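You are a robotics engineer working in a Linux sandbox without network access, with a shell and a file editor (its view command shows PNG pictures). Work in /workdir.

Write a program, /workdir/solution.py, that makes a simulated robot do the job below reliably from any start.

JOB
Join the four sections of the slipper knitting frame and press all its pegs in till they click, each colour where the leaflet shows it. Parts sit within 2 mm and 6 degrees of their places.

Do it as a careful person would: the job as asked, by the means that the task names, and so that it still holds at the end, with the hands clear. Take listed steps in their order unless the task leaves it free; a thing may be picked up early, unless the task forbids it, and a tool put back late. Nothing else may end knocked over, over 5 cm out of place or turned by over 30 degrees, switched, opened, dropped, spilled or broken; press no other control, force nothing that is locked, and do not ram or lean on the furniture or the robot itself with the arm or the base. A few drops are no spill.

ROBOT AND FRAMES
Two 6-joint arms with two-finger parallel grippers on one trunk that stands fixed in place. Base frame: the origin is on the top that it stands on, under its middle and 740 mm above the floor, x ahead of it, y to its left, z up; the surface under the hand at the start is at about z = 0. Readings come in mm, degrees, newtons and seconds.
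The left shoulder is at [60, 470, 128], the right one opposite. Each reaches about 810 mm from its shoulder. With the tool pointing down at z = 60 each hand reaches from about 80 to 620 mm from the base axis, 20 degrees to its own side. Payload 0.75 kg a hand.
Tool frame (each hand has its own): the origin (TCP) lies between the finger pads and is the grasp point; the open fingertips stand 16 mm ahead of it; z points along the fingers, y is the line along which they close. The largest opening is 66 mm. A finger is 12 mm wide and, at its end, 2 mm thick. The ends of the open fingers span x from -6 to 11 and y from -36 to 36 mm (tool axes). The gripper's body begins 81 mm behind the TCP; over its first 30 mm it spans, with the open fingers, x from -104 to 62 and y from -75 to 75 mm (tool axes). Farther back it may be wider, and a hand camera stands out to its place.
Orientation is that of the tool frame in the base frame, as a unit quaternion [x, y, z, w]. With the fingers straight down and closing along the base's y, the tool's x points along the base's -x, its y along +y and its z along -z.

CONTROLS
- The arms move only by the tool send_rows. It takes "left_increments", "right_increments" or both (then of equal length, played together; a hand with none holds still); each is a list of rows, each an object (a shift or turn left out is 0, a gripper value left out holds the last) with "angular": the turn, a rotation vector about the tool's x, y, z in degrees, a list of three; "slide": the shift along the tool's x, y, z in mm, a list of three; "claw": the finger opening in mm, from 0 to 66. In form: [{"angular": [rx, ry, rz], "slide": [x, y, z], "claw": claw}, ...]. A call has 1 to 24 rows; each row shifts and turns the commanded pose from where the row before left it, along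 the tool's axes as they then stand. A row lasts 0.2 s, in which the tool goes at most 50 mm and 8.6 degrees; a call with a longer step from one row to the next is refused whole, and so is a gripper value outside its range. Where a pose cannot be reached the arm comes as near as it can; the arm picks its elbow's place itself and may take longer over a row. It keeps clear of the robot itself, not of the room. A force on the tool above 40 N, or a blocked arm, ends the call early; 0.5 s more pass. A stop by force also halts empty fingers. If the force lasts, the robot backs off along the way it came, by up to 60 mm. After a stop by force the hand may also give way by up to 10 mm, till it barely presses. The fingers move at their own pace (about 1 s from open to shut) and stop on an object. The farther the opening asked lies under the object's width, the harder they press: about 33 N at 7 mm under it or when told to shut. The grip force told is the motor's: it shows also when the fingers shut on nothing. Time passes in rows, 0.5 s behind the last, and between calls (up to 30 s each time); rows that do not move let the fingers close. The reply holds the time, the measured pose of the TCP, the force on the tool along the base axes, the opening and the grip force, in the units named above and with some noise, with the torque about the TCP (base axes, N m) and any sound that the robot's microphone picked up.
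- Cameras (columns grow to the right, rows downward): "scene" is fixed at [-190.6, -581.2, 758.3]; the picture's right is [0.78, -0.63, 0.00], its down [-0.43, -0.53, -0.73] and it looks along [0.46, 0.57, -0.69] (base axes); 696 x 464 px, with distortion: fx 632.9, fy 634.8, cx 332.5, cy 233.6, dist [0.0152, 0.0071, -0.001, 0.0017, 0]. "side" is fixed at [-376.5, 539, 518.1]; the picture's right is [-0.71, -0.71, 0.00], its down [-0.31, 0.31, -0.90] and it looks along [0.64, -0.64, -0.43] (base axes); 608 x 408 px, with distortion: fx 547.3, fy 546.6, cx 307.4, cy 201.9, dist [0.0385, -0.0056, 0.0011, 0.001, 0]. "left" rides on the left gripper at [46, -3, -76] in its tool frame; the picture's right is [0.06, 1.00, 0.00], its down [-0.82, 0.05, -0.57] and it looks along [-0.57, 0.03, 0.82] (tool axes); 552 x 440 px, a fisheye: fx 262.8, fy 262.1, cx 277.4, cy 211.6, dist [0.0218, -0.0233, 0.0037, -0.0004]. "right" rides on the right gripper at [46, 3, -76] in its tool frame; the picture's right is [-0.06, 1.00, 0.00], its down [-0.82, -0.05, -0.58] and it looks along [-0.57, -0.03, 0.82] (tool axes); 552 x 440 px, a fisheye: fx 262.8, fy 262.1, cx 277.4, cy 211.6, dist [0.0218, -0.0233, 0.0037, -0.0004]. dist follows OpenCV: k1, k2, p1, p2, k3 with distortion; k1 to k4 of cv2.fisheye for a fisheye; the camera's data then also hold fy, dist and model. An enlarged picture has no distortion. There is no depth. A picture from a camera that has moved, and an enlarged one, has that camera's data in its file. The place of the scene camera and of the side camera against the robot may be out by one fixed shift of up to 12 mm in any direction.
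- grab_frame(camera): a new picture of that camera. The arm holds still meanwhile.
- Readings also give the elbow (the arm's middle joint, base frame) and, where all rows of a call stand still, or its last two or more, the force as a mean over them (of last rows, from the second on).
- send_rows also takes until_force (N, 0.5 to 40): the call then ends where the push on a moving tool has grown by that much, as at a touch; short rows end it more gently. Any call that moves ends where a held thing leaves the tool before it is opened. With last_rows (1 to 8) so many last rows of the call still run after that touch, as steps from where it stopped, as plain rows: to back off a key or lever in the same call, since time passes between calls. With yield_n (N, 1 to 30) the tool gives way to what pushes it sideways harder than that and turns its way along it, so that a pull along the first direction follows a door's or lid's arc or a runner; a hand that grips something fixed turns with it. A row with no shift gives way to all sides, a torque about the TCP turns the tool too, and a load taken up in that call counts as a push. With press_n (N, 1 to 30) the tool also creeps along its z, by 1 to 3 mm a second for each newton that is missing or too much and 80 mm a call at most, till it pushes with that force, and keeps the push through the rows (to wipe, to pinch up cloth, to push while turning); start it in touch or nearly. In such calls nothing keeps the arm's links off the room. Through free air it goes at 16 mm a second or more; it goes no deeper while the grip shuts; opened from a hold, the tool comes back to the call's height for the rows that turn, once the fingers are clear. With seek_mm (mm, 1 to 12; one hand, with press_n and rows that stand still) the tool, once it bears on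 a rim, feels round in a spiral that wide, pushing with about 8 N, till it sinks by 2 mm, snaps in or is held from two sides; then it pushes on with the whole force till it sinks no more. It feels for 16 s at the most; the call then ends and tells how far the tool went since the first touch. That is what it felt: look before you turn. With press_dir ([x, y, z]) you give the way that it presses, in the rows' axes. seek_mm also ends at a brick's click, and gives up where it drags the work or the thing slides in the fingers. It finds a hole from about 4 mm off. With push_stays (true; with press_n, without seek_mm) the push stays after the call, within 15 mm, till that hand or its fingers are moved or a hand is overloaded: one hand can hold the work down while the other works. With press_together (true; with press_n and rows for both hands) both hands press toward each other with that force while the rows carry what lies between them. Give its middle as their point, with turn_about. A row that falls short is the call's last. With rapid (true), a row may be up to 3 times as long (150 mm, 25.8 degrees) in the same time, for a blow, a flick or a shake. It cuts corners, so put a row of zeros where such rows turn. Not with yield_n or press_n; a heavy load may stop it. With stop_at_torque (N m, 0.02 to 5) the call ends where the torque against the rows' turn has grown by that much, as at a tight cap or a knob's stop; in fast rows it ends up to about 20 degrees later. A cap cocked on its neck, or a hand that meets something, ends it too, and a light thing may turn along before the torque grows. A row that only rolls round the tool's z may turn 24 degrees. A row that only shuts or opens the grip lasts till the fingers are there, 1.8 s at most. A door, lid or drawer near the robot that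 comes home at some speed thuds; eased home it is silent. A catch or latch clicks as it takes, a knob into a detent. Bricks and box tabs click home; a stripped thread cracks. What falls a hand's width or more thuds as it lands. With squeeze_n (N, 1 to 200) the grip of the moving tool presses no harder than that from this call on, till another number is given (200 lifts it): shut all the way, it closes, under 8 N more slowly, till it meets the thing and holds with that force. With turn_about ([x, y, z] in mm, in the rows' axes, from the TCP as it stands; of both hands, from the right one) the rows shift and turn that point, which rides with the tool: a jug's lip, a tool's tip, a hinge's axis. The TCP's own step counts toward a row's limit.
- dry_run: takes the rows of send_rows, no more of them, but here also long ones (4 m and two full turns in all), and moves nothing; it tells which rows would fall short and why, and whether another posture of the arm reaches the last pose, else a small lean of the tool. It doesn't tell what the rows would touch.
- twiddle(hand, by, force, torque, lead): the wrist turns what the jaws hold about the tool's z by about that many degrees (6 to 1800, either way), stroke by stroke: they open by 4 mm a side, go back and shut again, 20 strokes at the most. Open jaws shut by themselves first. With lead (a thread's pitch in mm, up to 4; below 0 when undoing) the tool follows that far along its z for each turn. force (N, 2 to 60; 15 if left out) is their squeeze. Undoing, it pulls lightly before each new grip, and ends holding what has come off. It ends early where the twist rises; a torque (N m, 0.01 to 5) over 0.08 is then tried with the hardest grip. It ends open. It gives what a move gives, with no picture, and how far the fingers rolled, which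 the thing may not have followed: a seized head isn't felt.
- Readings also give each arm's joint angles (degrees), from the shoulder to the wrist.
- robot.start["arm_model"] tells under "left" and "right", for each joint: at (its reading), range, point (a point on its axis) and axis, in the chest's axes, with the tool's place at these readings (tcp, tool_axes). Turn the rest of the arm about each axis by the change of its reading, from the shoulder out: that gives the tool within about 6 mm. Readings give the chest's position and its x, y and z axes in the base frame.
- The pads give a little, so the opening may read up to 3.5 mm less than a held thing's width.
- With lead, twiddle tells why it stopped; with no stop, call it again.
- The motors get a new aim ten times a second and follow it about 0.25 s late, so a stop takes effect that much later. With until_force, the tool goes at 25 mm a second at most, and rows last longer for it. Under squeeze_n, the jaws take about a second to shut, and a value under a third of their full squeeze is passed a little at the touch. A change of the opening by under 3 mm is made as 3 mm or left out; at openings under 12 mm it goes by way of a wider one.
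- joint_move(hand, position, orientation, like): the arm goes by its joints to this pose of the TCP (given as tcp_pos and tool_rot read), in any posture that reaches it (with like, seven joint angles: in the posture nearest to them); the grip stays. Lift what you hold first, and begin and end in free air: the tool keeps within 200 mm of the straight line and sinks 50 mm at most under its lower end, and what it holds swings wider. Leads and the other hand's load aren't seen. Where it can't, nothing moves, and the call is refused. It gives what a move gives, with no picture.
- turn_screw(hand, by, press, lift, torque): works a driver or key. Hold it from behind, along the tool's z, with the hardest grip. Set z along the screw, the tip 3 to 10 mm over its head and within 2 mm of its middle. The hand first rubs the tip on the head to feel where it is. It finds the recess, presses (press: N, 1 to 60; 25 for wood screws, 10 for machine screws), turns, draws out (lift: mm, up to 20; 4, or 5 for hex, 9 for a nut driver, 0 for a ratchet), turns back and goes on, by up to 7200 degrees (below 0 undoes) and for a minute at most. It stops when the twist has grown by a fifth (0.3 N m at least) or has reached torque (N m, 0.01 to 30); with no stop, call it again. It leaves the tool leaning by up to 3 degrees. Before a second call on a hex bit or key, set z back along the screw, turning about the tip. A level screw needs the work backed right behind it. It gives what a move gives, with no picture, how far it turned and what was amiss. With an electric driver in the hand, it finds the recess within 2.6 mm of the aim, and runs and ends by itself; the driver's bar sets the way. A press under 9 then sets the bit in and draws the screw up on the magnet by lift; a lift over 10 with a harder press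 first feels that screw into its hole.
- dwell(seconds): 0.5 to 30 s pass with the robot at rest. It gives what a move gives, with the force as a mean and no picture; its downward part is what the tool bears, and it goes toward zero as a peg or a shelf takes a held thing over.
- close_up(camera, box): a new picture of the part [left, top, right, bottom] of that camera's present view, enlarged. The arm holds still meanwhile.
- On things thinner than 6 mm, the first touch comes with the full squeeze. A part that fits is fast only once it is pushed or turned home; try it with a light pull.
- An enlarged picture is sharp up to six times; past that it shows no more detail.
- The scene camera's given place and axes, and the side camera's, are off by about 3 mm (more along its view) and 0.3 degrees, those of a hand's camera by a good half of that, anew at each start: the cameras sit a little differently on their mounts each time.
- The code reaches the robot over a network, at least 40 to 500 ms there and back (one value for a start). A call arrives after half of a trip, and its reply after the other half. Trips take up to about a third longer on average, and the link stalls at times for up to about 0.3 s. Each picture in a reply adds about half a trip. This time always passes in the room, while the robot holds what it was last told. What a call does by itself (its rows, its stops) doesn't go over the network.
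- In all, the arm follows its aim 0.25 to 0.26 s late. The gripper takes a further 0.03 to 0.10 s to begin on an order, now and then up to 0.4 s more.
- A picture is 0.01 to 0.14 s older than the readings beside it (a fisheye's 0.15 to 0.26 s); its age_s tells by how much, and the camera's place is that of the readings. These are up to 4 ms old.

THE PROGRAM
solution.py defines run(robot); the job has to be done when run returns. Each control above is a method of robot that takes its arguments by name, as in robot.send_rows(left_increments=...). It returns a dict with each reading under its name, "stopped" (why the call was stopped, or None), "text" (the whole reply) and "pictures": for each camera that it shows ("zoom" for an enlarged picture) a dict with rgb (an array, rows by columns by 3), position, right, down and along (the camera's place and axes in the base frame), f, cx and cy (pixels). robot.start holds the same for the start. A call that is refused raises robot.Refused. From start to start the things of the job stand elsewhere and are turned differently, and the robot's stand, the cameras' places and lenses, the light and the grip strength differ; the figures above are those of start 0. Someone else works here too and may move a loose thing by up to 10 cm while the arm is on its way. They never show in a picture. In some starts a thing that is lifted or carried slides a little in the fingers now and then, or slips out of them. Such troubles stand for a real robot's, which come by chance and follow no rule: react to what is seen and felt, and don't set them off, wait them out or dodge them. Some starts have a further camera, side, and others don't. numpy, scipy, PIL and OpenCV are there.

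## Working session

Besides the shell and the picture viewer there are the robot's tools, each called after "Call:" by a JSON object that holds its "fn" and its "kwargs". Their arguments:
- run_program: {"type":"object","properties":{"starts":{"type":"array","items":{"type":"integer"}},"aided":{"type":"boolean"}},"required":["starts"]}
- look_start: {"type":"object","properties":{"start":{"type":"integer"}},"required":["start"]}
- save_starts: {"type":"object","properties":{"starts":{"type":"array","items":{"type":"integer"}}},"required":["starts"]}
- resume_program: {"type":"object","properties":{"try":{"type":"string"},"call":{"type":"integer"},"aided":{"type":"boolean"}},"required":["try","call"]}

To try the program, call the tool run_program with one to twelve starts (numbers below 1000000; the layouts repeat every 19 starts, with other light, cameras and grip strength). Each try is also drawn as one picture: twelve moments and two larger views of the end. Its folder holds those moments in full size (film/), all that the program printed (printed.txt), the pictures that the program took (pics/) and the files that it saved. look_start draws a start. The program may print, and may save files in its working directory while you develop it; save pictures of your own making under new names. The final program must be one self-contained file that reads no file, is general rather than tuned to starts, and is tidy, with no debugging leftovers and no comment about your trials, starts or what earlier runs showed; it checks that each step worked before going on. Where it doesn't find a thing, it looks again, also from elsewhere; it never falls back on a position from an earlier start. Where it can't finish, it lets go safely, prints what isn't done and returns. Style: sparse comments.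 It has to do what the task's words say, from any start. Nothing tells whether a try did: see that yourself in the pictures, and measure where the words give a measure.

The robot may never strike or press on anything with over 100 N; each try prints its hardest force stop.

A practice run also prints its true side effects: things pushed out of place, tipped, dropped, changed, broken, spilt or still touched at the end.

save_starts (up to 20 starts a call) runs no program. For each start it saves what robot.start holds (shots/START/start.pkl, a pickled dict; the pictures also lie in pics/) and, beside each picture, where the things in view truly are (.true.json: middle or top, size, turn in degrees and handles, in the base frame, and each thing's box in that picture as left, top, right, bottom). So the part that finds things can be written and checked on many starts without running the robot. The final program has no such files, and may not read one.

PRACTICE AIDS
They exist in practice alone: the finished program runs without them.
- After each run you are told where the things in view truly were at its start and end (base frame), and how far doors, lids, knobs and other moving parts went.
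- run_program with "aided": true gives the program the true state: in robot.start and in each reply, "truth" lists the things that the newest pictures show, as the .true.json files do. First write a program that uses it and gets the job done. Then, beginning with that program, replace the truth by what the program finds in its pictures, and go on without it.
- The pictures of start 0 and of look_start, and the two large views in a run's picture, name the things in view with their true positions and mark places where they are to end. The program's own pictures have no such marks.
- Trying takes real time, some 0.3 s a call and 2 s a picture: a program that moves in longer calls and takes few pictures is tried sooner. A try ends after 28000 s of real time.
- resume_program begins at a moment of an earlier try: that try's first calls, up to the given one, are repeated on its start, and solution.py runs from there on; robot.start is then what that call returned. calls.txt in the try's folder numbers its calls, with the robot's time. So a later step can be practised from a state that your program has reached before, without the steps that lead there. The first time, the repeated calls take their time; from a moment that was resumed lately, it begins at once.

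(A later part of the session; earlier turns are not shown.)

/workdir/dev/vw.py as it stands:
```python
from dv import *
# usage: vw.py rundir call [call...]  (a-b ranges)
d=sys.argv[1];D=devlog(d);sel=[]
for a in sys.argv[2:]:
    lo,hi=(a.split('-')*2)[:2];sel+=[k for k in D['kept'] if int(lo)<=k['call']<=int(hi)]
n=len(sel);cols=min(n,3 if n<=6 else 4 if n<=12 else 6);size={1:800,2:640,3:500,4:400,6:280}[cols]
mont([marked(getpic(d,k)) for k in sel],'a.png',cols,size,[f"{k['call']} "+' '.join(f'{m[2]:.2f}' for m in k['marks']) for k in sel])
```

View /workdir/v/a.png

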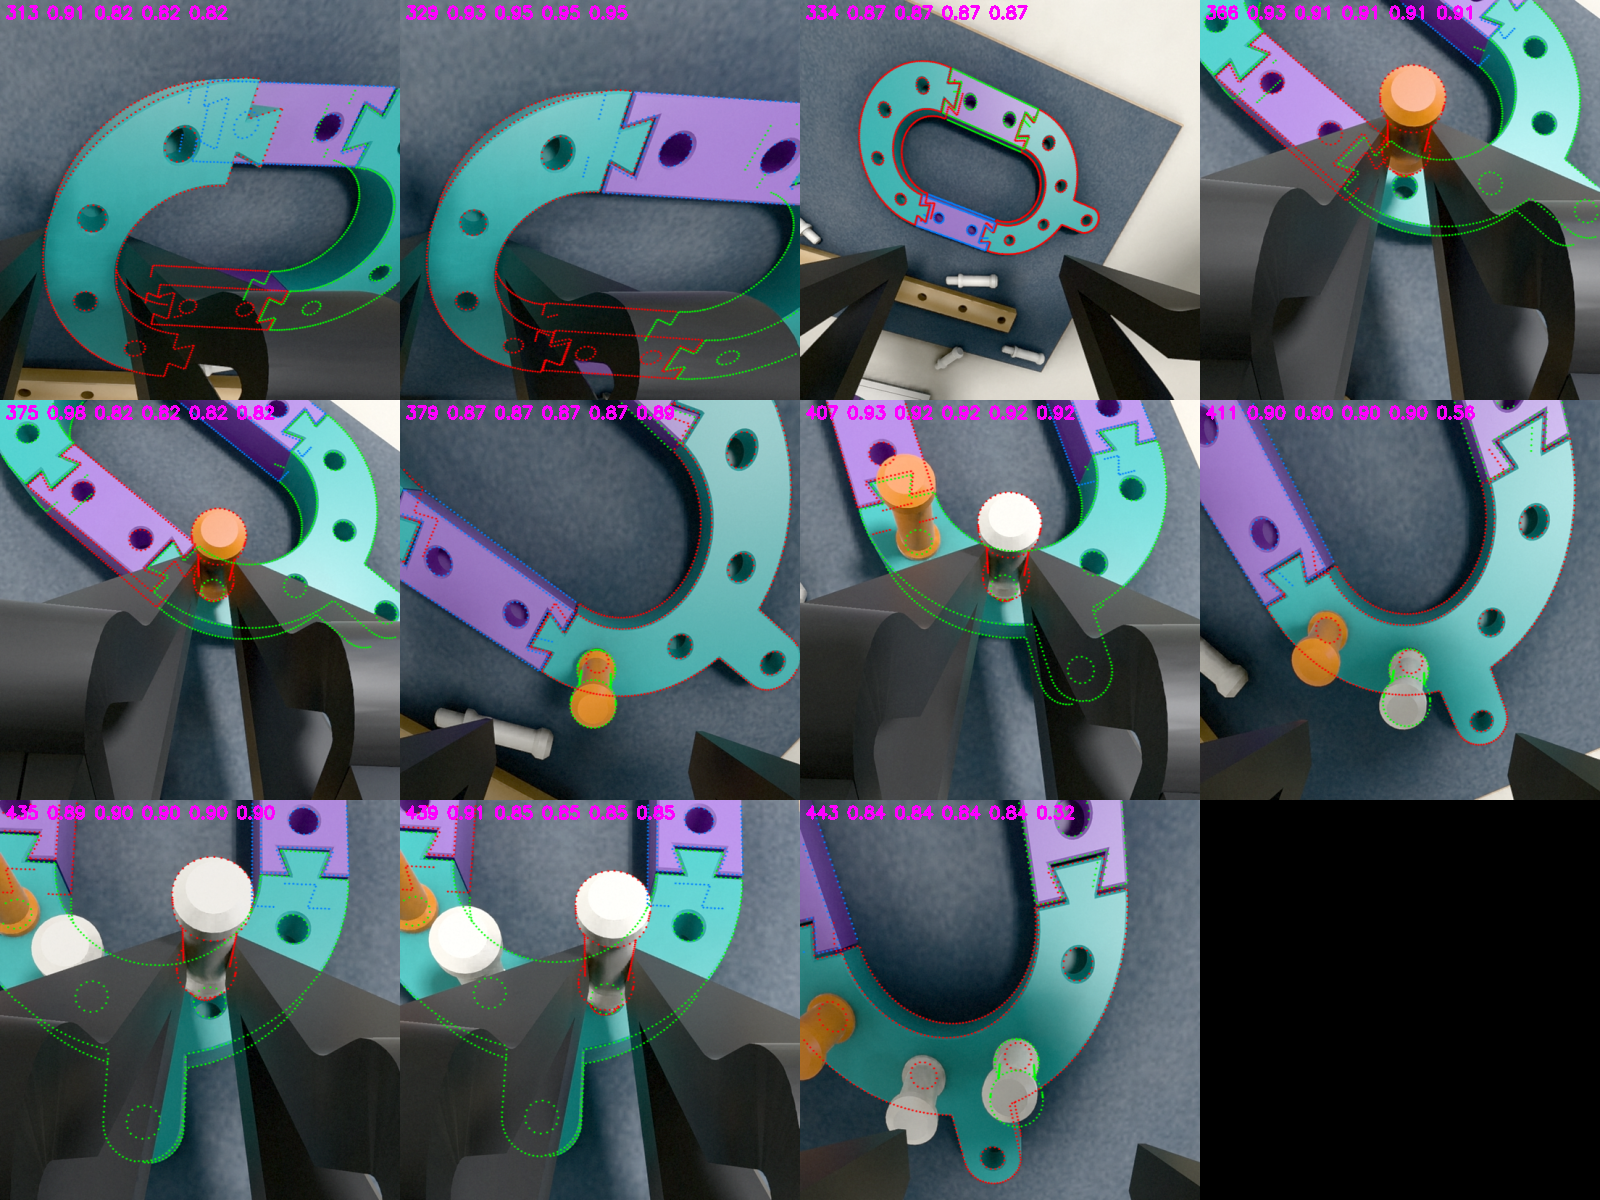

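```bash
cd /workdir; for s in 0 8; do grep -v "  mat " runs/016_start$s/log.txt | cut -c1-130 | grep -B3 "part was not where\|came down on\|did not click" | grep "take\|refit\|at grasp\|SETBACK\|push" | head -70; echo; done
```

```text
[629 1050] take white [ 34.42 224.86  13.58] left cost 38.5 26.2 0
[632 1064]   refit white 0.96 [ 33.99 225.56  14.32] [-0.43  0.7   0.75]
[639 1075]   at grasp [ 9.82 -3.9   8.91] [ 9.  -1.3 21.8]
[639 1075] SETBACK the fingers came down on something
[640 1077] take white [ 33.99 225.56  14.32] left cost 40.1 26.2 0
[642 1080]   refit white 0.2 [ 32.02 222.9   15.81] [-1.97 -2.67  1.49]
[672 1141] SETBACK the white part was not where it had been
[879 1535]   refit orange 0.0 [-68.32 -47.46  13.54] [ 2.22 -0.15 -0.46]
[881 1538] SETBACK the orange part was not where it had been
[1019 1821] take white [ 39.76 -14.73  13.02] left cost 5.3 26.2 0
[1021 1823]   refit white 0.92 [ 39.76 -15.28  13.68] [ 0.   -0.55  0.66]
[1028 1835]   at grasp [-0.34  0.14  3.69] [-2.2  8.5  0.4]
[1028 1835] SETBACK the fingers came down on something
[2106 3783] take yellow [ 85.15 -77.85  15.7 ] right cost 29.4 18.2 -2.5
[2109 3792]   refit yellow 0.93 [ 82.51 -76.79  14.09] [-2.64  1.06 -1.61]
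[2111 3796] SETBACK the yellow part was not where it had been
[2111 3796] take yellow [ 83.49 -77.17  16.07] left cost 38.2 38 0
[2115 3811]   refit yellow 0.55 [ 84.42 -75.77  14.12] [ 0.93  1.39 -1.95]
[2119 3824] SETBACK the yellow part was not where it had been
[2119 3824] take yellow [ 83.19 -77.1   15.88] right cost 38.2 26.2 0
[2121 3829]   refit yellow 1.0 [ 82.98 -76.06  13.84] [-0.21  1.04 -2.04]
[2123 3833] SETBACK the yellow part was not where it had been
[2123 3833] take yellow [ 83.21 -77.24  15.92] right cost 38.2 26.2 0
[2125 3839]   refit yellow 1.0 [ 82.9  -76.1   13.62] [-0.31  1.14 -2.31]
[2127 3843] SETBACK the yellow part was not where it had been
[2127 3843] take yellow [ 83.31 -76.92  15.85] right cost 38.2 26.2 0
[2129 3848]   refit yellow 1.0 [ 82.79 -76.26  13.46] [-0.52  0.66 -2.39]
[2131 3852] SETBACK the yellow part was not where it had been
[2131 3852] take yellow [ 83.11 -77.02  15.88] right cost 38.2 26.2 0
[2133 3858]   refit yellow 1.0 [ 82.81 -76.11  13.52] [-0.3   0.91 -2.36]
[2135 3862] SETBACK the yellow part was not where it had been

[946 1706]   refit white 0.0 [100.36 -68.73  15.44] [-1.42 -2.25  1.11]
[948 1710] SETBACK the white part was not where it had been
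[1082 1986]   refit orange 0.0 [  2.39 211.11  12.56] [ 3.61  0.09 -1.4 ]
[1084 1989] SETBACK the orange part was not where it had been
[1084 1989] take orange [ -3.27 209.17  13.8 ] left cost 17.4 18.2 2.5
[1086 1995]   refit orange 0.37 [ -3.48 210.44  16.7 ] [-0.21  1.27  2.9 ]
[1098 2017] SETBACK the orange part was not where it had been
[1098 2017] take orange [ -0.19 210.96  14.13] left cost 17.4 18.2 2.5
[1100 2024]   refit orange 0.24 [  0.59 211.29  16.24] [0.77 0.33 2.1 ]
[1112 2046] SETBACK the orange part was not where it had been
[1112 2046] take orange [ -0.56 210.7   13.74] left cost 17.4 18.2 2.5
[1114 2053]   refit orange 0.26 [ -0.98 210.71  15.58] [-0.42  0.    1.84]
[1126 2076] SETBACK the orange part was not where it had been
[1126 2076] take orange [ -0.36 210.6   14.06] left cost 17.4 18.2 2.5
[1128 2082]   refit orange 0.23 [  0.25 210.9   15.93] [0.62 0.3  1.86]
[1140 2105] SETBACK the orange part was not where it had been
[1140 2105] take orange [ -0.36 210.53  13.99] left cost 17.4 18.2 2.5
[1142 2111]   refit orange 0.28 [ -0.54 211.2   17.82] [-0.18  0.68  3.83]
[1154 2134] SETBACK the orange part was not where it had been
[1154 2134] take orange [ -0.18 210.53  13.89] left cost 15.4 21.2 2
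[1156 2140]   refit orange 0.29 [ -3.63 209.39  16.47] [-3.45 -1.14  2.59]
[1168 2163] SETBACK the orange part was not where it had been
[1168 2163] take orange [ -0.68 210.87  14.17] left cost 17.4 18.2 2.5
[1170 2170]   refit orange 0.27 [ -1.01 210.87  16.48] [-0.33  0.01  2.31]
[1182 2193] SETBACK the orange part was not where it had been
[1182 2193] take orange [ -0.4  210.6   13.98] left cost 17.4 18.2 2.5
[1184 2199]   refit orange 0.24 [  0.32 211.2   16.89] [0.72 0.6  2.91]
[1196 2222] SETBACK the orange part was not where it had been
[1196 2222] take orange [ -0.35 210.54  14.04] left cost 16.0 18.2 -2.5
[1199 2232]   refit orange 0.0 [ -0.06 211.21  13.23] [ 0.29  0.68 -0.81]
[1231 2304] SETBACK the orange part was not where it had been
[1587 2956]   push [-0.57  6.83 -8.99] [ 1.7  1.3 35.8] None
[1588 2958]   push [-0.44  6.24 -8.28] [-0.3 -0.5  2.1] None
[1589 2960] SETBACK the peg did not click
[1667 3120]   refit white 0.22 [-36.69  45.09  14.71] [-2.07 -3.52  0.71]
[1700 3191] SETBACK the white part was not where it had been
[1762 3319] take white [-28.57 189.35  13.33] left cost 3.8 21.2 0
[1766 3334]   refit white 0.21 [-30.89 187.16  13.6 ] [-2.32 -2.19  0.28]
[1798 3404] SETBACK the white part was not where it had been
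[1848 3511] SETBACK the white part was not where it had been
[1973 3762]   refit white 0.23 [-33.1   68.94  13.4 ] [ 3.25 -1.36 -0.6 ]
[2006 3839] SETBACK the white part was not where it had been
[2009 3852]   refit white 0.72 [ 37.81 165.02  16.61] [ 0.14 -0.82  0.8 ]
[2013 3859]   at grasp [ 0.97 -1.96 12.41] [-6.7  9.  29.5]
[2013 3859] SETBACK the fingers came down on something
[2014 3862] take white [ 37.81 165.02  16.61] left cost 15.4 17.2 0
[2016 3864]   refit white 0.0 [ 35.42 164.65  16.3 ] [-2.39 -0.37 -0.31]
[2046 3934] SETBACK the white part was not where it had been
[2558 4947] take yellow [ 41.78 -99.91  14.85] left cost 37.0 26.2 0
[2561 4958]   refit yellow 0.91 [  43.29 -100.58   14.34] [ 1.51 -0.68 -0.5 ]
[2564 4965] SETBACK the yellow part was not where it had been
[2628 5105]   refit yellow 0.23 [-97.9  252.07  15.44] [1.02 2.88 1.44]
[2630 5110] SETBACK the yellow part was not where it had been
```

```bash
cd /workdir/dev; python vw.py ../runs/016_start0 632 642 879 2109 2111 2115 && cp ../v/a.png ../v/b.png; python vw.py ../runs/016_start8 946 1086 1100 2561 2628 1667
```

```text
(no output)
```

View /workdir/v/b.png

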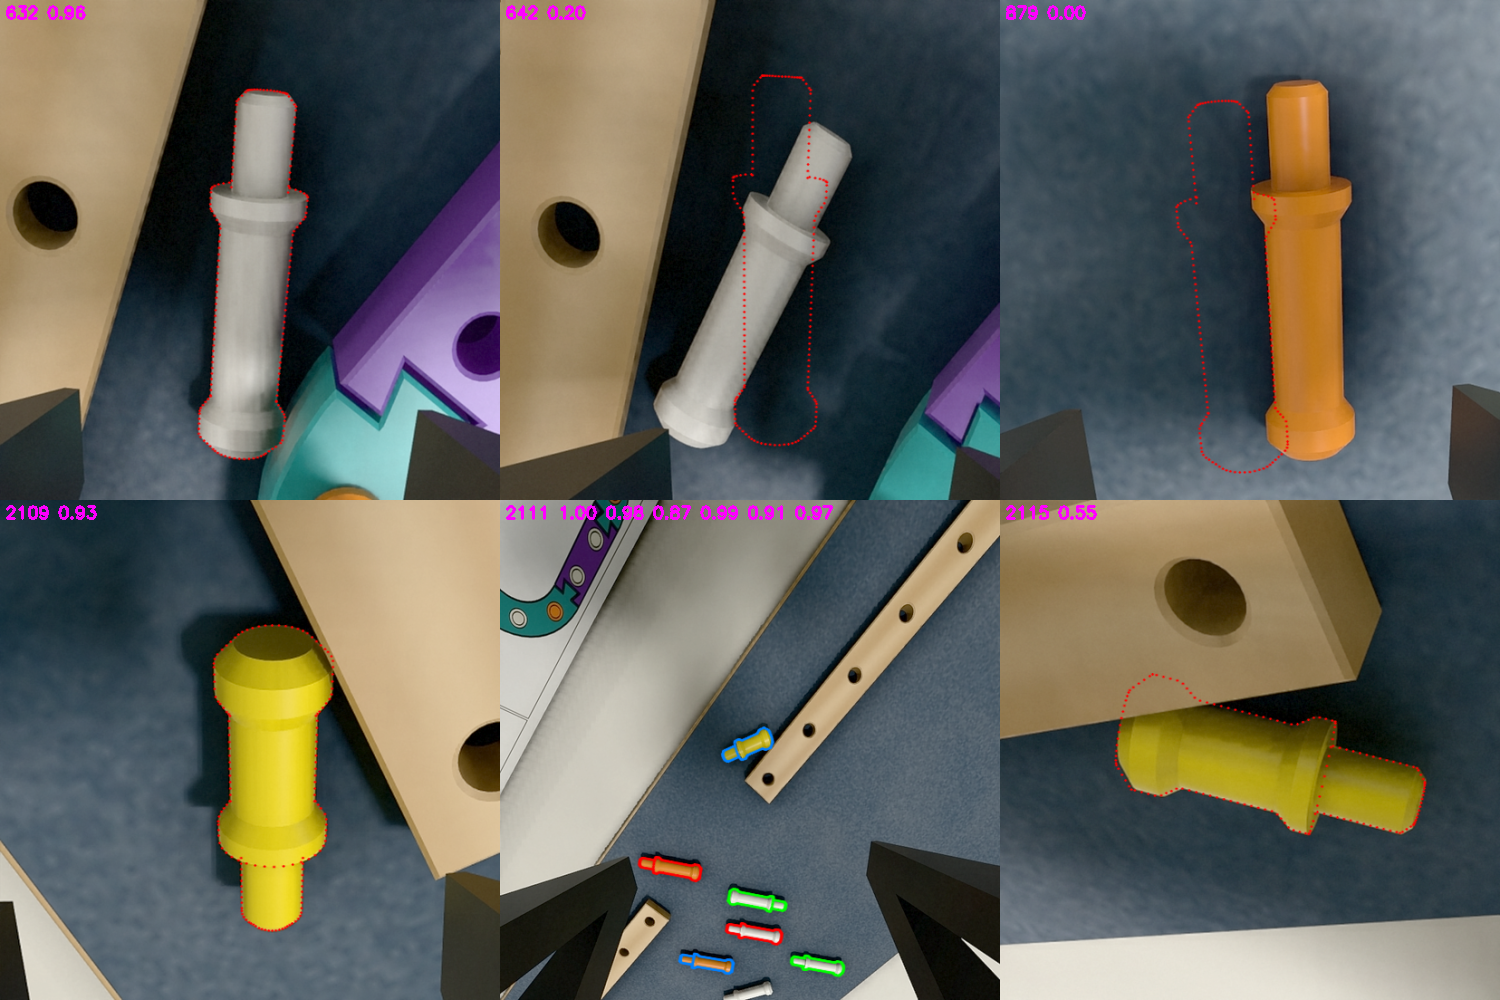

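View /workdir/v/a.png

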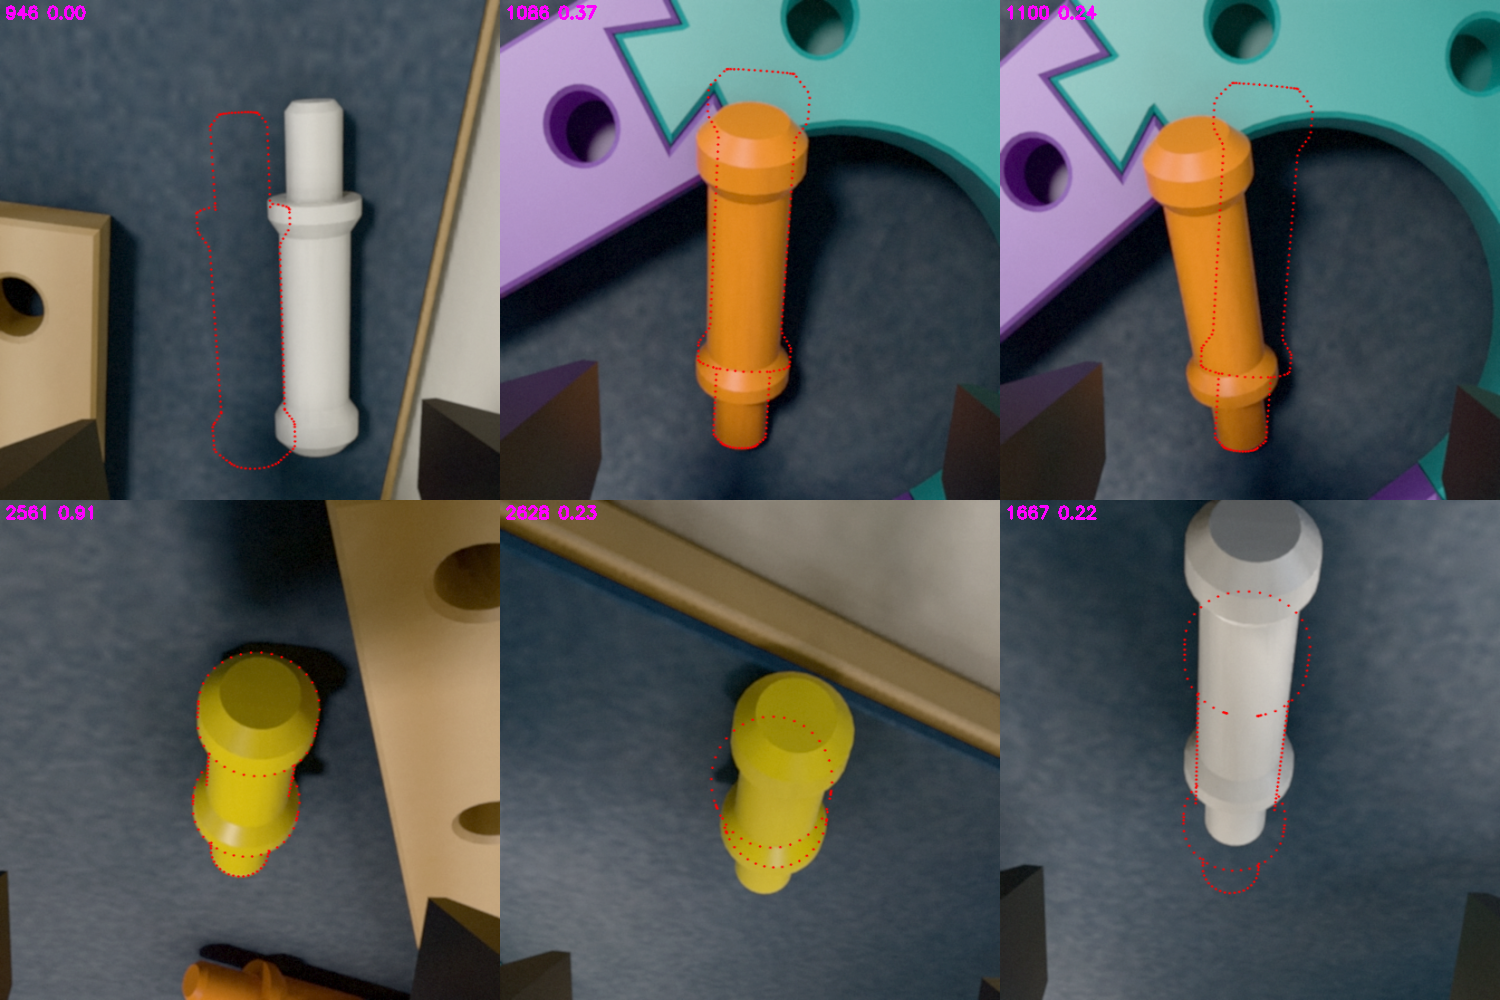

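```bash
cd /workdir; wc -l src/*.py dev/hooks.py; cat build.sh; cat solution.py; cat src/a_geo.py src/b_shapes.py
```

```text
  214 src/a_geo.py
  224 src/b_shapes.py
  304 src/c_arm.py
   90 src/d_room.py
  231 src/e_see.py
  179 src/f_job.py
  190 src/g_hand.py
  419 src/h_build.py
   43 dev/hooks.py
 1894 total
#!/bin/bash
cd /workdir; cat src/*.py dev/hooks.py > dev/sol.py; python -c "import sys; sys.path.insert(0,'dev'); import sol"
import sys; sys.path.insert(0,'/workdir/dev')
from ex import *
def body(robot,job):
    job=job or Builder(robot)
    job.build()
def run(robot): dev_run(robot,body)
"""Builds the slipper knitting frame: joins its four sections, then presses in the thirteen pegs.

All places are in the work mat's frame (origin on the table under its middle, x towards the
leaflet, z up), in millimetres. Poses are 4 x 4 matrices.
"""
from copy import copy
from functools import lru_cache
from itertools import product

import cv2
import numpy as np
from scipy.optimize import linprog

UP = np.array([0.0, 0.0, 1.0])
DEG = np.pi / 180


# ---------------------------------------------------------------- geometry

def unit(v):
    return v / (np.linalg.norm(v, axis=-1, keepdims=True) + 1e-12)


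def turn(axis, angle):
    """Rotation about x, y or z (0, 1, 2); the angle may be an array."""
    c, s = np.cos(angle), np.sin(angle)
    i, j = (axis + 1) % 3, (axis + 2) % 3
    R = np.zeros(np.shape(c) + (3, 3))
    R[..., axis, axis] = 1
    R[..., i, i], R[..., i, j], R[..., j, i], R[..., j, j] = c, -s, s, c
    return R


def rotation(v):
    return cv2.Rodrigues(np.array(v, float))[0]


def rotvec(R):
    v = np.array([R[2, 1] - R[1, 2], R[0, 2] - R[2, 0], R[1, 0] - R[0, 1]]) / 2
    angle = np.arctan2(np.linalg.norm(v), (np.trace(R) - 1) / 2)
    return unit(v) * angle if angle < 3 else cv2.Rodrigues(np.ascontiguousarray(R))[0].ravel()


def pose(R, p):
    M = np.zeros(np.broadcast_shapes(np.shape(R)[:-2], np.shape(p)[:-1]) + (4, 4))
    M[..., :3, :3], M[..., :3, 3], M[..., 3, 3] = R, p, 1
    return M


def shift(x=0.0, y=0.0, z=0.0):
    return pose(np.eye(3), [x, y, z])


def planar(x, y, z, degrees):
    return pose(turn(2, degrees * DEG), [x, y, z])


def inv(M):
    return np.linalg.inv(M)


def apply(M, points):
    return np.asarray(points, float) @ M[:3, :3].T + M[:3, 3]


def apply_all(poses, points):
    return points @ poses[:, :3, :3].transpose(0, 2, 1) + poses[:, None, :3, 3]


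def nudge(M, x):
    return M @ pose(rotation(x[3:6]), x[:3])


def offset(A, B):
    """The nudge that takes A to B."""
    D = inv(A) @ B
    return np.r_[D[:3, 3], rotvec(D[:3, :3])]


def heading(v):
    return np.arctan2(v[1], v[0]) / DEG


def wrap(degrees):
    return (degrees + 180) % 360 - 180


def pointing(yaw, tilt=0.0, lean=0.0):
    """Tool pointing down; its camera is on the side away from yaw, and rises with tilt."""
    return turn(2, yaw * DEG) @ np.diag([-1.0, 1, -1]) @ turn(0, lean * DEG) @ turn(1, tilt * DEG)


def grid(*axes):
    return [a.ravel() for a in np.meshgrid(*axes, indexing='ij')]


def jacobian(function, x, step):
    value = function(x)
    columns = [(function(x + step * e) - value) / step for e in np.eye(len(x))]
    return value, np.stack(columns, -1)


# ---------------------------------------------------------------- pictures

class Picture:
    def __init__(self, data):
        self.data, self.rgb = data, data['rgb']
        self.model = data.get('model')
        self.focal = np.array([data['f'], data.get('fy', data['f'])])
        self.centre = np.array([data['cx'], data['cy']])
        u, _, v = np.linalg.svd(np.array([data['right'], data['down'], data['along']], float).T)
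        self.told = pose(u @ v, data['position'])
        self.camera = self.told
        self.free = np.ones(self.rgb.shape[:2], bool)
        self.smooth = cv2.GaussianBlur(self.rgb.astype(np.float32), (0, 0), 0.9)
        grey = self.smooth.mean(2, keepdims=True)
        self.channels = np.concatenate([grey, 1.5 * (self.smooth - grey)], 2)

    def pixels(self, X):
        """Pixels of points given in the camera's frame."""
        xy, z = X[..., :2], X[..., 2:]
        if self.model == 'fisheye':
            r = np.linalg.norm(xy, axis=-1, keepdims=True) + 1e-12
            t = np.minimum(np.arctan2(r, z), 1.6)
            xy = xy / r * t * np.polyval(np.r_[self.data['dist'][::-1], 1], t * t)
        else:
            xy = xy / np.maximum(z, 1e-3)
        if self.model == 'radial':
            k1, k2, p1, p2, k3 = self.data['dist']
            a, b = np.clip(xy[..., :1], -2, 2), np.clip(xy[..., 1:], -2, 2)
            r2 = a * a + b * b
            xy = xy * np.polyval([k3, k2, k1, 1], r2) + np.concatenate(
                [2 * p1 * a * b + p2 * (r2 + 2 * a * a), p1 * (r2 + 2 * b * b) + 2 * p2 * a * b], -1)
        return xy * self.focal + self.centre

    def project(self, points):
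        return self.pixels(apply(inv(self.camera), points))

    def shows(self, uv, border=3):
        h, w = self.free.shape
        ok = ((uv > border) & (uv < np.array([w, h]) - 1 - border)).all(-1)
        ok[ok] = self.free[uv[ok][:, 1].astype(int), uv[ok][:, 0].astype(int)]
        return ok

    def hide(self, solids, margin):
        """Leaves out what lies behind these convex clouds of points."""
        hidden, pad = np.uint8(~self.free), np.array(grid(*[(-margin, margin)] * 3)).T
        for solid in solids:
            uv = self.project((solid[:, None] + pad).reshape(-1, 3))
            cv2.fillConvexPoly(hidden, cv2.convexHull(np.clip(uv, -9e3, 9e3).astype(np.int32)), 1)
        self.free = hidden == 0

    def behind(self, parts):
        picture = copy(self)
        picture.hide([piece for part in parts for piece in part.pieces()], 0.8)
        return picture

    def sample(self, image, uv):
        uv = np.clip(uv, -1e4, 1e4).astype(np.float32)
        return cv2.remap(image, uv[..., 0], uv[..., 1], cv2.INTER_LINEAR,
                         borderMode=cv2.BORDER_REPLICATE)

    def edges(self, uv, normals, reach):
        """Distance along each normal to the best edge within reach, and that edge's strength."""
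        steps = np.arange(-reach - 1, reach + 1.01)
        line = uv[:, None] + steps[:, None] * normals[:, None]
        along = normals[:, None, ::-1] * [-1, 1]
        profile = sum(self.sample(self.channels, line + k * along) for k in (-1.2, 0, 1.2)) / 3
        g = np.linalg.norm(np.diff(profile, axis=1), axis=2)
        g /= 2 * np.sqrt(profile[..., 0].mean(1, keepdims=True) + 4)
        at = steps[1:-2] + 0.5
        peak = (g[:, 1:-1] >= g[:, :-2]) & (g[:, 1:-1] > g[:, 2:])
        score = peak * np.sqrt(g[:, 1:-1]) * np.exp(-(at / reach) ** 2)
        k, i = score.argmax(1), np.arange(len(uv))
        a, b, c = g[i, k], g[i, k + 1], g[i, k + 2]
        fine = np.clip(0.5 * (a - c) / np.minimum(a - 2 * b + c, -1e-6), -0.5, 0.5)
        return at[k] + fine, np.where(score.max(1) > 0, b, 0)

    def outline(self, shape, M):
        """The shape's visible edges at M: their points on it, pixels, normals and weights."""
        local = inv(self.camera) @ M
        points, tangents, weights = shape.contour(inv(local)[:3, 3])
        uv = self.pixels(apply(local, points))
        along = unit(self.pixels(apply(local, points + 0.05 * tangents)) - uv)
        ok = (weights > 0) & self.shows(uv)
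        return points[ok], uv[ok], along[ok, ::-1] * [-1, 1], weights[ok]

    def fit(self, shape, M, spread, reaches=(12, 8, 6, 4, 3, 2, 2), about=None):
        """Moves the shape till its edges lie on the picture's.

        spread is how far each nudge of the first guess may be off. Gives the pose, the share
        of the edges that were found, and the information that they hold about a nudge.
        """
        about = M if about is None else about
        prior = np.diag(1 / np.array(spread, float) ** 2)
        view = inv(self.camera)
        for reach in reaches:
            points, uv, normals, weights = self.outline(shape, M)
            if len(uv) < 20:
                return M, 0.0, np.zeros((6, 6))
            distance, strength = self.edges(uv, normals, reach)
            found = uv + distance[:, None] * normals
            trust = np.clip((strength - 0.05) / 0.15, 0, 1)
            scale = 0.3 * reach
            for _ in range(3):
                miss, J = jacobian(
                    lambda x: ((self.pixels(apply(view @ nudge(M, x), points)) - found)
                               * normals).sum(1), np.zeros(6), 1e-4)
                w = weights * trust / (1 + (miss / scale) ** 2) ** 2 / max(1, scale) ** 2
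                information = J.T @ (J * w[:, None])
                M = nudge(M, -np.linalg.solve(information + prior,
                                              J.T @ (w * miss) + prior @ offset(about, M)))
        share = np.average((np.abs(miss) < 1) * trust, weights=weights)
        return M, share, information


# ---------------------------------------------------------------- the kit's shapes

MAT_HALF, MAT_TOP, RACK_HEIGHT = np.array([117.5, 327.3]), 8.0, 10.5
RACKS = [(62.2, 165, 11.3, 106.3, 6), (62.2, -165, 11.3, 106.3, 6), (-20, -255, 11.3, 11.3, 1)]
THICK, RING, HALF_STRAIGHT, STEM, PEG_RADIUS = 18.0, 36.0, 28.0, 11.0, 6.0


def arc(radius, first, last, count, x=0.0):
    t = np.linspace(first, last, count) * DEG
    return list(zip(x + radius * np.cos(t), radius * np.sin(t)))


def box(a, b):
    return np.array([(a, -b), (a, b), (-a, b), (-a, -b)], float)


def at_height(xy, z):
    return np.c_[xy, np.zeros(len(xy)) + z]


def along_polygon(corners, step):
    """Evenly spread points of a counter-clockwise polygon, with tangents and outward normals."""
    sides = np.roll(corners, -1, 0) - corners
    counts = np.maximum(1, np.round(np.linalg.norm(sides, axis=1) / step)).astype(int)
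    points = [a + d * (np.arange(n)[:, None] + 0.5) / n for a, d, n in zip(corners, sides, counts)]
    tangents = np.repeat(unit(sides), counts, 0)
    return np.vstack(points), tangents, tangents[:, ::-1] * [1, -1]


def circles(centres, radius, z, count):
    u = np.array(arc(1, 0, 360, count + 1)[:-1])
    points = (np.reshape(centres, (-1, 1, 2)) + radius * u).reshape(-1, 2)
    return at_height(points, z), at_height(np.tile(u[:, ::-1] * [1, -1], (len(centres), 1)), 0)


class Section:
    """A flat piece with chamfered edges and holes; its origin lies in its underside."""
    chamfer, hole_radius = 0.4, 3.74

    def __init__(self, corners, holes):
        self.corners, self.holes = np.array(corners, float), np.array(holes, float)
        self.rim, self.tangents, self.normals = along_polygon(self.corners, 1.2)
        self.low = self.corners.min(0) - 1
        inside = np.zeros((4 * (self.corners.max(0) - self.low + 1)[::-1]).astype(int), np.uint8)
        cv2.fillPoly(inside, [np.round(64 * (self.corners - self.low)).astype(np.int32)], 1, shift=4)
        self.inside = cv2.erode(inside, np.ones((3, 3)))
        self.middle = np.r_[np.argwhere(inside).mean(0)[::-1] / 4 + self.low, THICK / 2]
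        self.solid = np.vstack([at_height(self.rim, 0), at_height(self.rim, THICK)])
        self.pieces = [self.solid[np.linalg.norm(self.solid[:, :2] - hole, axis=1) < 24]
                       for hole in self.holes]

    def covers(self, xy):
        cell = np.round(4 * (xy - self.low)).astype(int)
        cell = np.clip(cell, 0, np.array(self.inside.shape[::-1]) - 1)
        return self.inside[cell[..., 1], cell[..., 0]] > 0

    def hides(self, points, eye):
        rays = eye - points
        k = (np.linspace(0.5, THICK - 0.7, 12) - points[:, 2:]) / rays[:, 2:]
        crossings = points[:, None, :2] + k[..., None] * rays[:, None, :2]
        return ((k > 0) & (k < 1) & self.covers(crossings)).any(1)

    def contour(self, eye):
        c = self.chamfer
        facing = ((eye[:2] - self.rim) * self.normals).sum(1)
        inset = np.where(facing > 0, c / 2, np.where(-facing > eye[2] - THICK, c, 0))
        top = at_height(self.rim - self.normals * inset[:, None], THICK - c + inset)
        inset = np.where(facing > eye[2], c, 0)
        bottom = at_height(self.rim - self.normals * inset[:, None], c - inset)
        holes, round_holes = circles(self.holes, self.hole_radius, THICK - c, 16)
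        tangents = at_height(self.tangents, 0)
        weights = np.r_[np.where(facing > 0, 0.3, 1), (facing > 0) & ~self.hides(bottom, eye),
                        np.ones(len(holes))]
        return np.vstack([top, bottom, holes]), np.vstack([tangents, tangents, round_holes]), weights


def straight_section():
    half = [(28, -11.1), (28, -4.5), (20.87, -7.15), (20.87, 7.15), (28, 4.5), (28, 11.1)]
    return Section(half + [(-x, -y) for x, y in half], [(13.04, 0), (-13.04, 0)])


def end_section(lug):
    """Half a ring round the origin on the side of +x; its tenons point along -x."""
    def tenon(y):
        return [(0, y + 3.75), (-7.0, y + 6.4), (-7.0, y - 6.4), (0, y - 3.75)]
    outer, holes = arc(47, -90, 90, 70), arc(36.09, -67.44, 67.44, 4)
    if lug:
        outer = arc(47, -90, -11, 30) + arc(8.98, -90, 90, 16, 61.92) + arc(47, 11, 90, 30)
        holes.append((62.04, 0))
    return Section(outer + tenon(RING) + arc(24.87, 90, -90, 40) + tenon(-RING), holes)


class Peg:
    """A turned peg along z, with its origin at the tip of the stem."""

    def __init__(self, length):
        self.length = n = length
        self.profile = np.array([(0, 0), (2.4, 0), (3.52, 1.17), (3.52, 11), (6, 11.01),
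                                 (6, 13.1), (4.6, 15.15), (4.6, n - 7), (6, n - 5),
                                 (6, n - 2), (4, n), (0, n + 1e-6)])
        self.sides = np.diff(self.profile, axis=0)
        self.normals = unit(self.sides[:, ::-1] * [1, -1])
        self.middle = np.array([0, 0, (n + 5) / 2])
        self.solid = np.vstack([circles([(0, 0)], self.radius(z), z, 12)[0]
                                for z in np.linspace(0.01, n - 0.01, 30)])
        self.pieces = [self.solid[k:k + 72] for k in range(0, 360, 60)]

    def radius(self, z):
        return np.interp(z, self.profile[1:-1, 1], self.profile[1:-1, 0], left=-9, right=-9)

    def hides(self, points, eye):
        Q = points[:, None] + unit(eye - points)[:, None] * np.arange(0.8, 45, 0.8)[:, None]
        return (np.hypot(Q[..., 0], Q[..., 1]) < self.radius(Q[..., 2]) - 0.12).any(1)

    def contour(self, eye):
        away, azimuth = np.hypot(eye[0], eye[1]) + 1e-9, np.arctan2(eye[1], eye[0])
        points, tangents, seen = [], [], []
        for (r, z), (dr, dz), (nr, nz) in zip(self.profile[1:], self.sides[1:-1], self.normals[1:]):
            graze = (r * nr - nz * (eye[2] - z)) / (nr * away + 1e-12)
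            if abs(graze) < 1:
                count = int(np.hypot(dr, dz) / 0.8) + 1
                k = (np.arange(count) + 0.5) / count
                for side in (1, -1):
                    a = azimuth + side * np.arccos(graze)
                    u = np.array([np.cos(a), np.sin(a)])
                    points.append(at_height((r + k * dr)[:, None] * u, z + k * dz))
                    tangents.append(np.tile(-side * unit(np.r_[dr * u, dz]), (count, 1)))
                    seen.append(np.ones(count, bool))
        ring, round_ring = circles([(0, 0)], 1, 0, 36)
        for j, (r, z) in enumerate(self.profile[1:-1]):
            (dr0, dz0), (dr1, dz1) = self.sides[j:j + 2]
            if dr0 * dz1 > dz0 * dr1:
                below, above = (nr * (ring @ eye - r) + nz * (eye[2] - z) > 0
                                for nr, nz in self.normals[j:j + 2])
                points.append(r * ring + z * UP)
                tangents.append(round_ring * np.where(below, 1, -1)[:, None])
                seen.append(below != above)
        seen = np.concatenate(seen)
        points, tangents = np.vstack(points)[seen], np.vstack(tangents)[seen]
        return points, tangents, 1.0 * ~self.hides(points, eye)


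class Standing:
    """A peg without its stem, which is in a hole."""

    def __init__(self, peg):
        self.peg = peg

    def contour(self, eye):
        points, tangents, weights = self.peg.contour(eye)
        return points, tangents, weights * (points[:, 2] > STEM)


class Joined:
    """Some of the sections of a frame, with the edges left out that the others touch or hide."""

    def __init__(self, members, frame, M):
        self.places = {part: inv(M) @ part.pose for part in frame}
        self.members = members

    def contour(self, eye):
        found = []
        for part in self.members:
            M = self.places[part]
            points, tangents, weights = part.shape.contour(apply(inv(M), eye))
            points, tangents = apply(M, points), tangents @ M[:3, :3].T
            for other, N in self.places.items():
                if other is not part:
                    beside = apply(inv(N), points + 2.5 * np.cross(tangents, UP))
                    weights = weights * ~(other.shape.covers(beside[:, :2])
                                          | other.shape.hides(apply(inv(N), points), apply(inv(N), eye)))
            found.append((points, tangents, weights))
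        return [np.concatenate(column) for column in zip(*found)]


class Mat:
    """The felt's border and the wooden racks on it."""

    def __init__(self):
        self.border = along_polygon(box(*MAT_HALF), 6.5)
        racks = [along_polygon(box(a, b) + (x, y), 5.6) for x, y, a, b, _ in RACKS]
        self.racks = [np.vstack(column) for column in zip(*racks)]
        self.holes = [(x, y + 38 * (k - (n - 1) / 2)) for x, y, _, _, n in RACKS for k in range(n)]

    def contour(self, eye):
        rim, tangents, normals = self.racks
        facing = ((eye[:2] - rim) * normals).sum(1) > 0
        holes, round_holes = circles(self.holes, 3.3, MAT_TOP + RACK_HEIGHT, 8)
        points = [at_height(self.border[0], MAT_TOP),
                  at_height(rim, MAT_TOP + RACK_HEIGHT * ~facing), holes]
        tangents = [at_height(self.border[1], 0), at_height(tangents, 0), round_holes]
        weights = np.r_[np.ones(len(points[0])), np.where(facing, 0.4, 1), np.ones(len(holes))]
        return np.vstack(points), np.vstack(tangents), weights

    def search(self, picture, guesses, margin):
        """Of many poses of the mat, the one with dark felt inside and light things around it."""
        rim, normals = (np.vstack([self.border[k], self.racks[k] * (1 - k)])[::2] for k in (0, 2))
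        sides = [at_height(rim + k * margin * normals, MAT_TOP) for k in (1, -1)]
        grey = cv2.GaussianBlur(picture.channels[..., 0], (0, 0), 1.5)
        local = inv(picture.camera) @ guesses
        uv = [picture.pixels(apply_all(local, side)) for side in sides]
        step = picture.sample(grey, uv[0]) - picture.sample(grey, uv[1])
        score = (np.clip(step, -50, 50) * picture.shows(uv[0]) * picture.shows(uv[1])).sum(1)
        return guesses[score.argmax()]


MAT = Mat()
SHAPES = {'lugged': end_section(True), 'plain': end_section(False), 'straight': straight_section(),
          'white': Peg(45), 'orange': Peg(45), 'yellow': Peg(33)}
KIT = {'lugged': 1, 'plain': 1, 'straight': 2, 'white': 8, 'orange': 4, 'yellow': 1}


def floor_height(xy):
    return MAT_TOP * (np.abs(xy) < MAT_HALF).all(-1)


def locate_mat(picture):
    """The mat's pose in the robot's base frame, from a fixed camera."""
    x, y, yaw = grid(np.arange(170, 430, 8), np.arange(-200, 201, 8), np.arange(-12, 13, 3))
    M = MAT.search(picture, pose(turn(2, yaw * DEG), np.c_[x, y, 0 * x]), 8)
    M, share, _ = picture.fit(MAT, M, (10, 10, 0.1, 1e-3, 1e-3, 0.05), (8, 6, 4, 3, 2))
    return M, share
```

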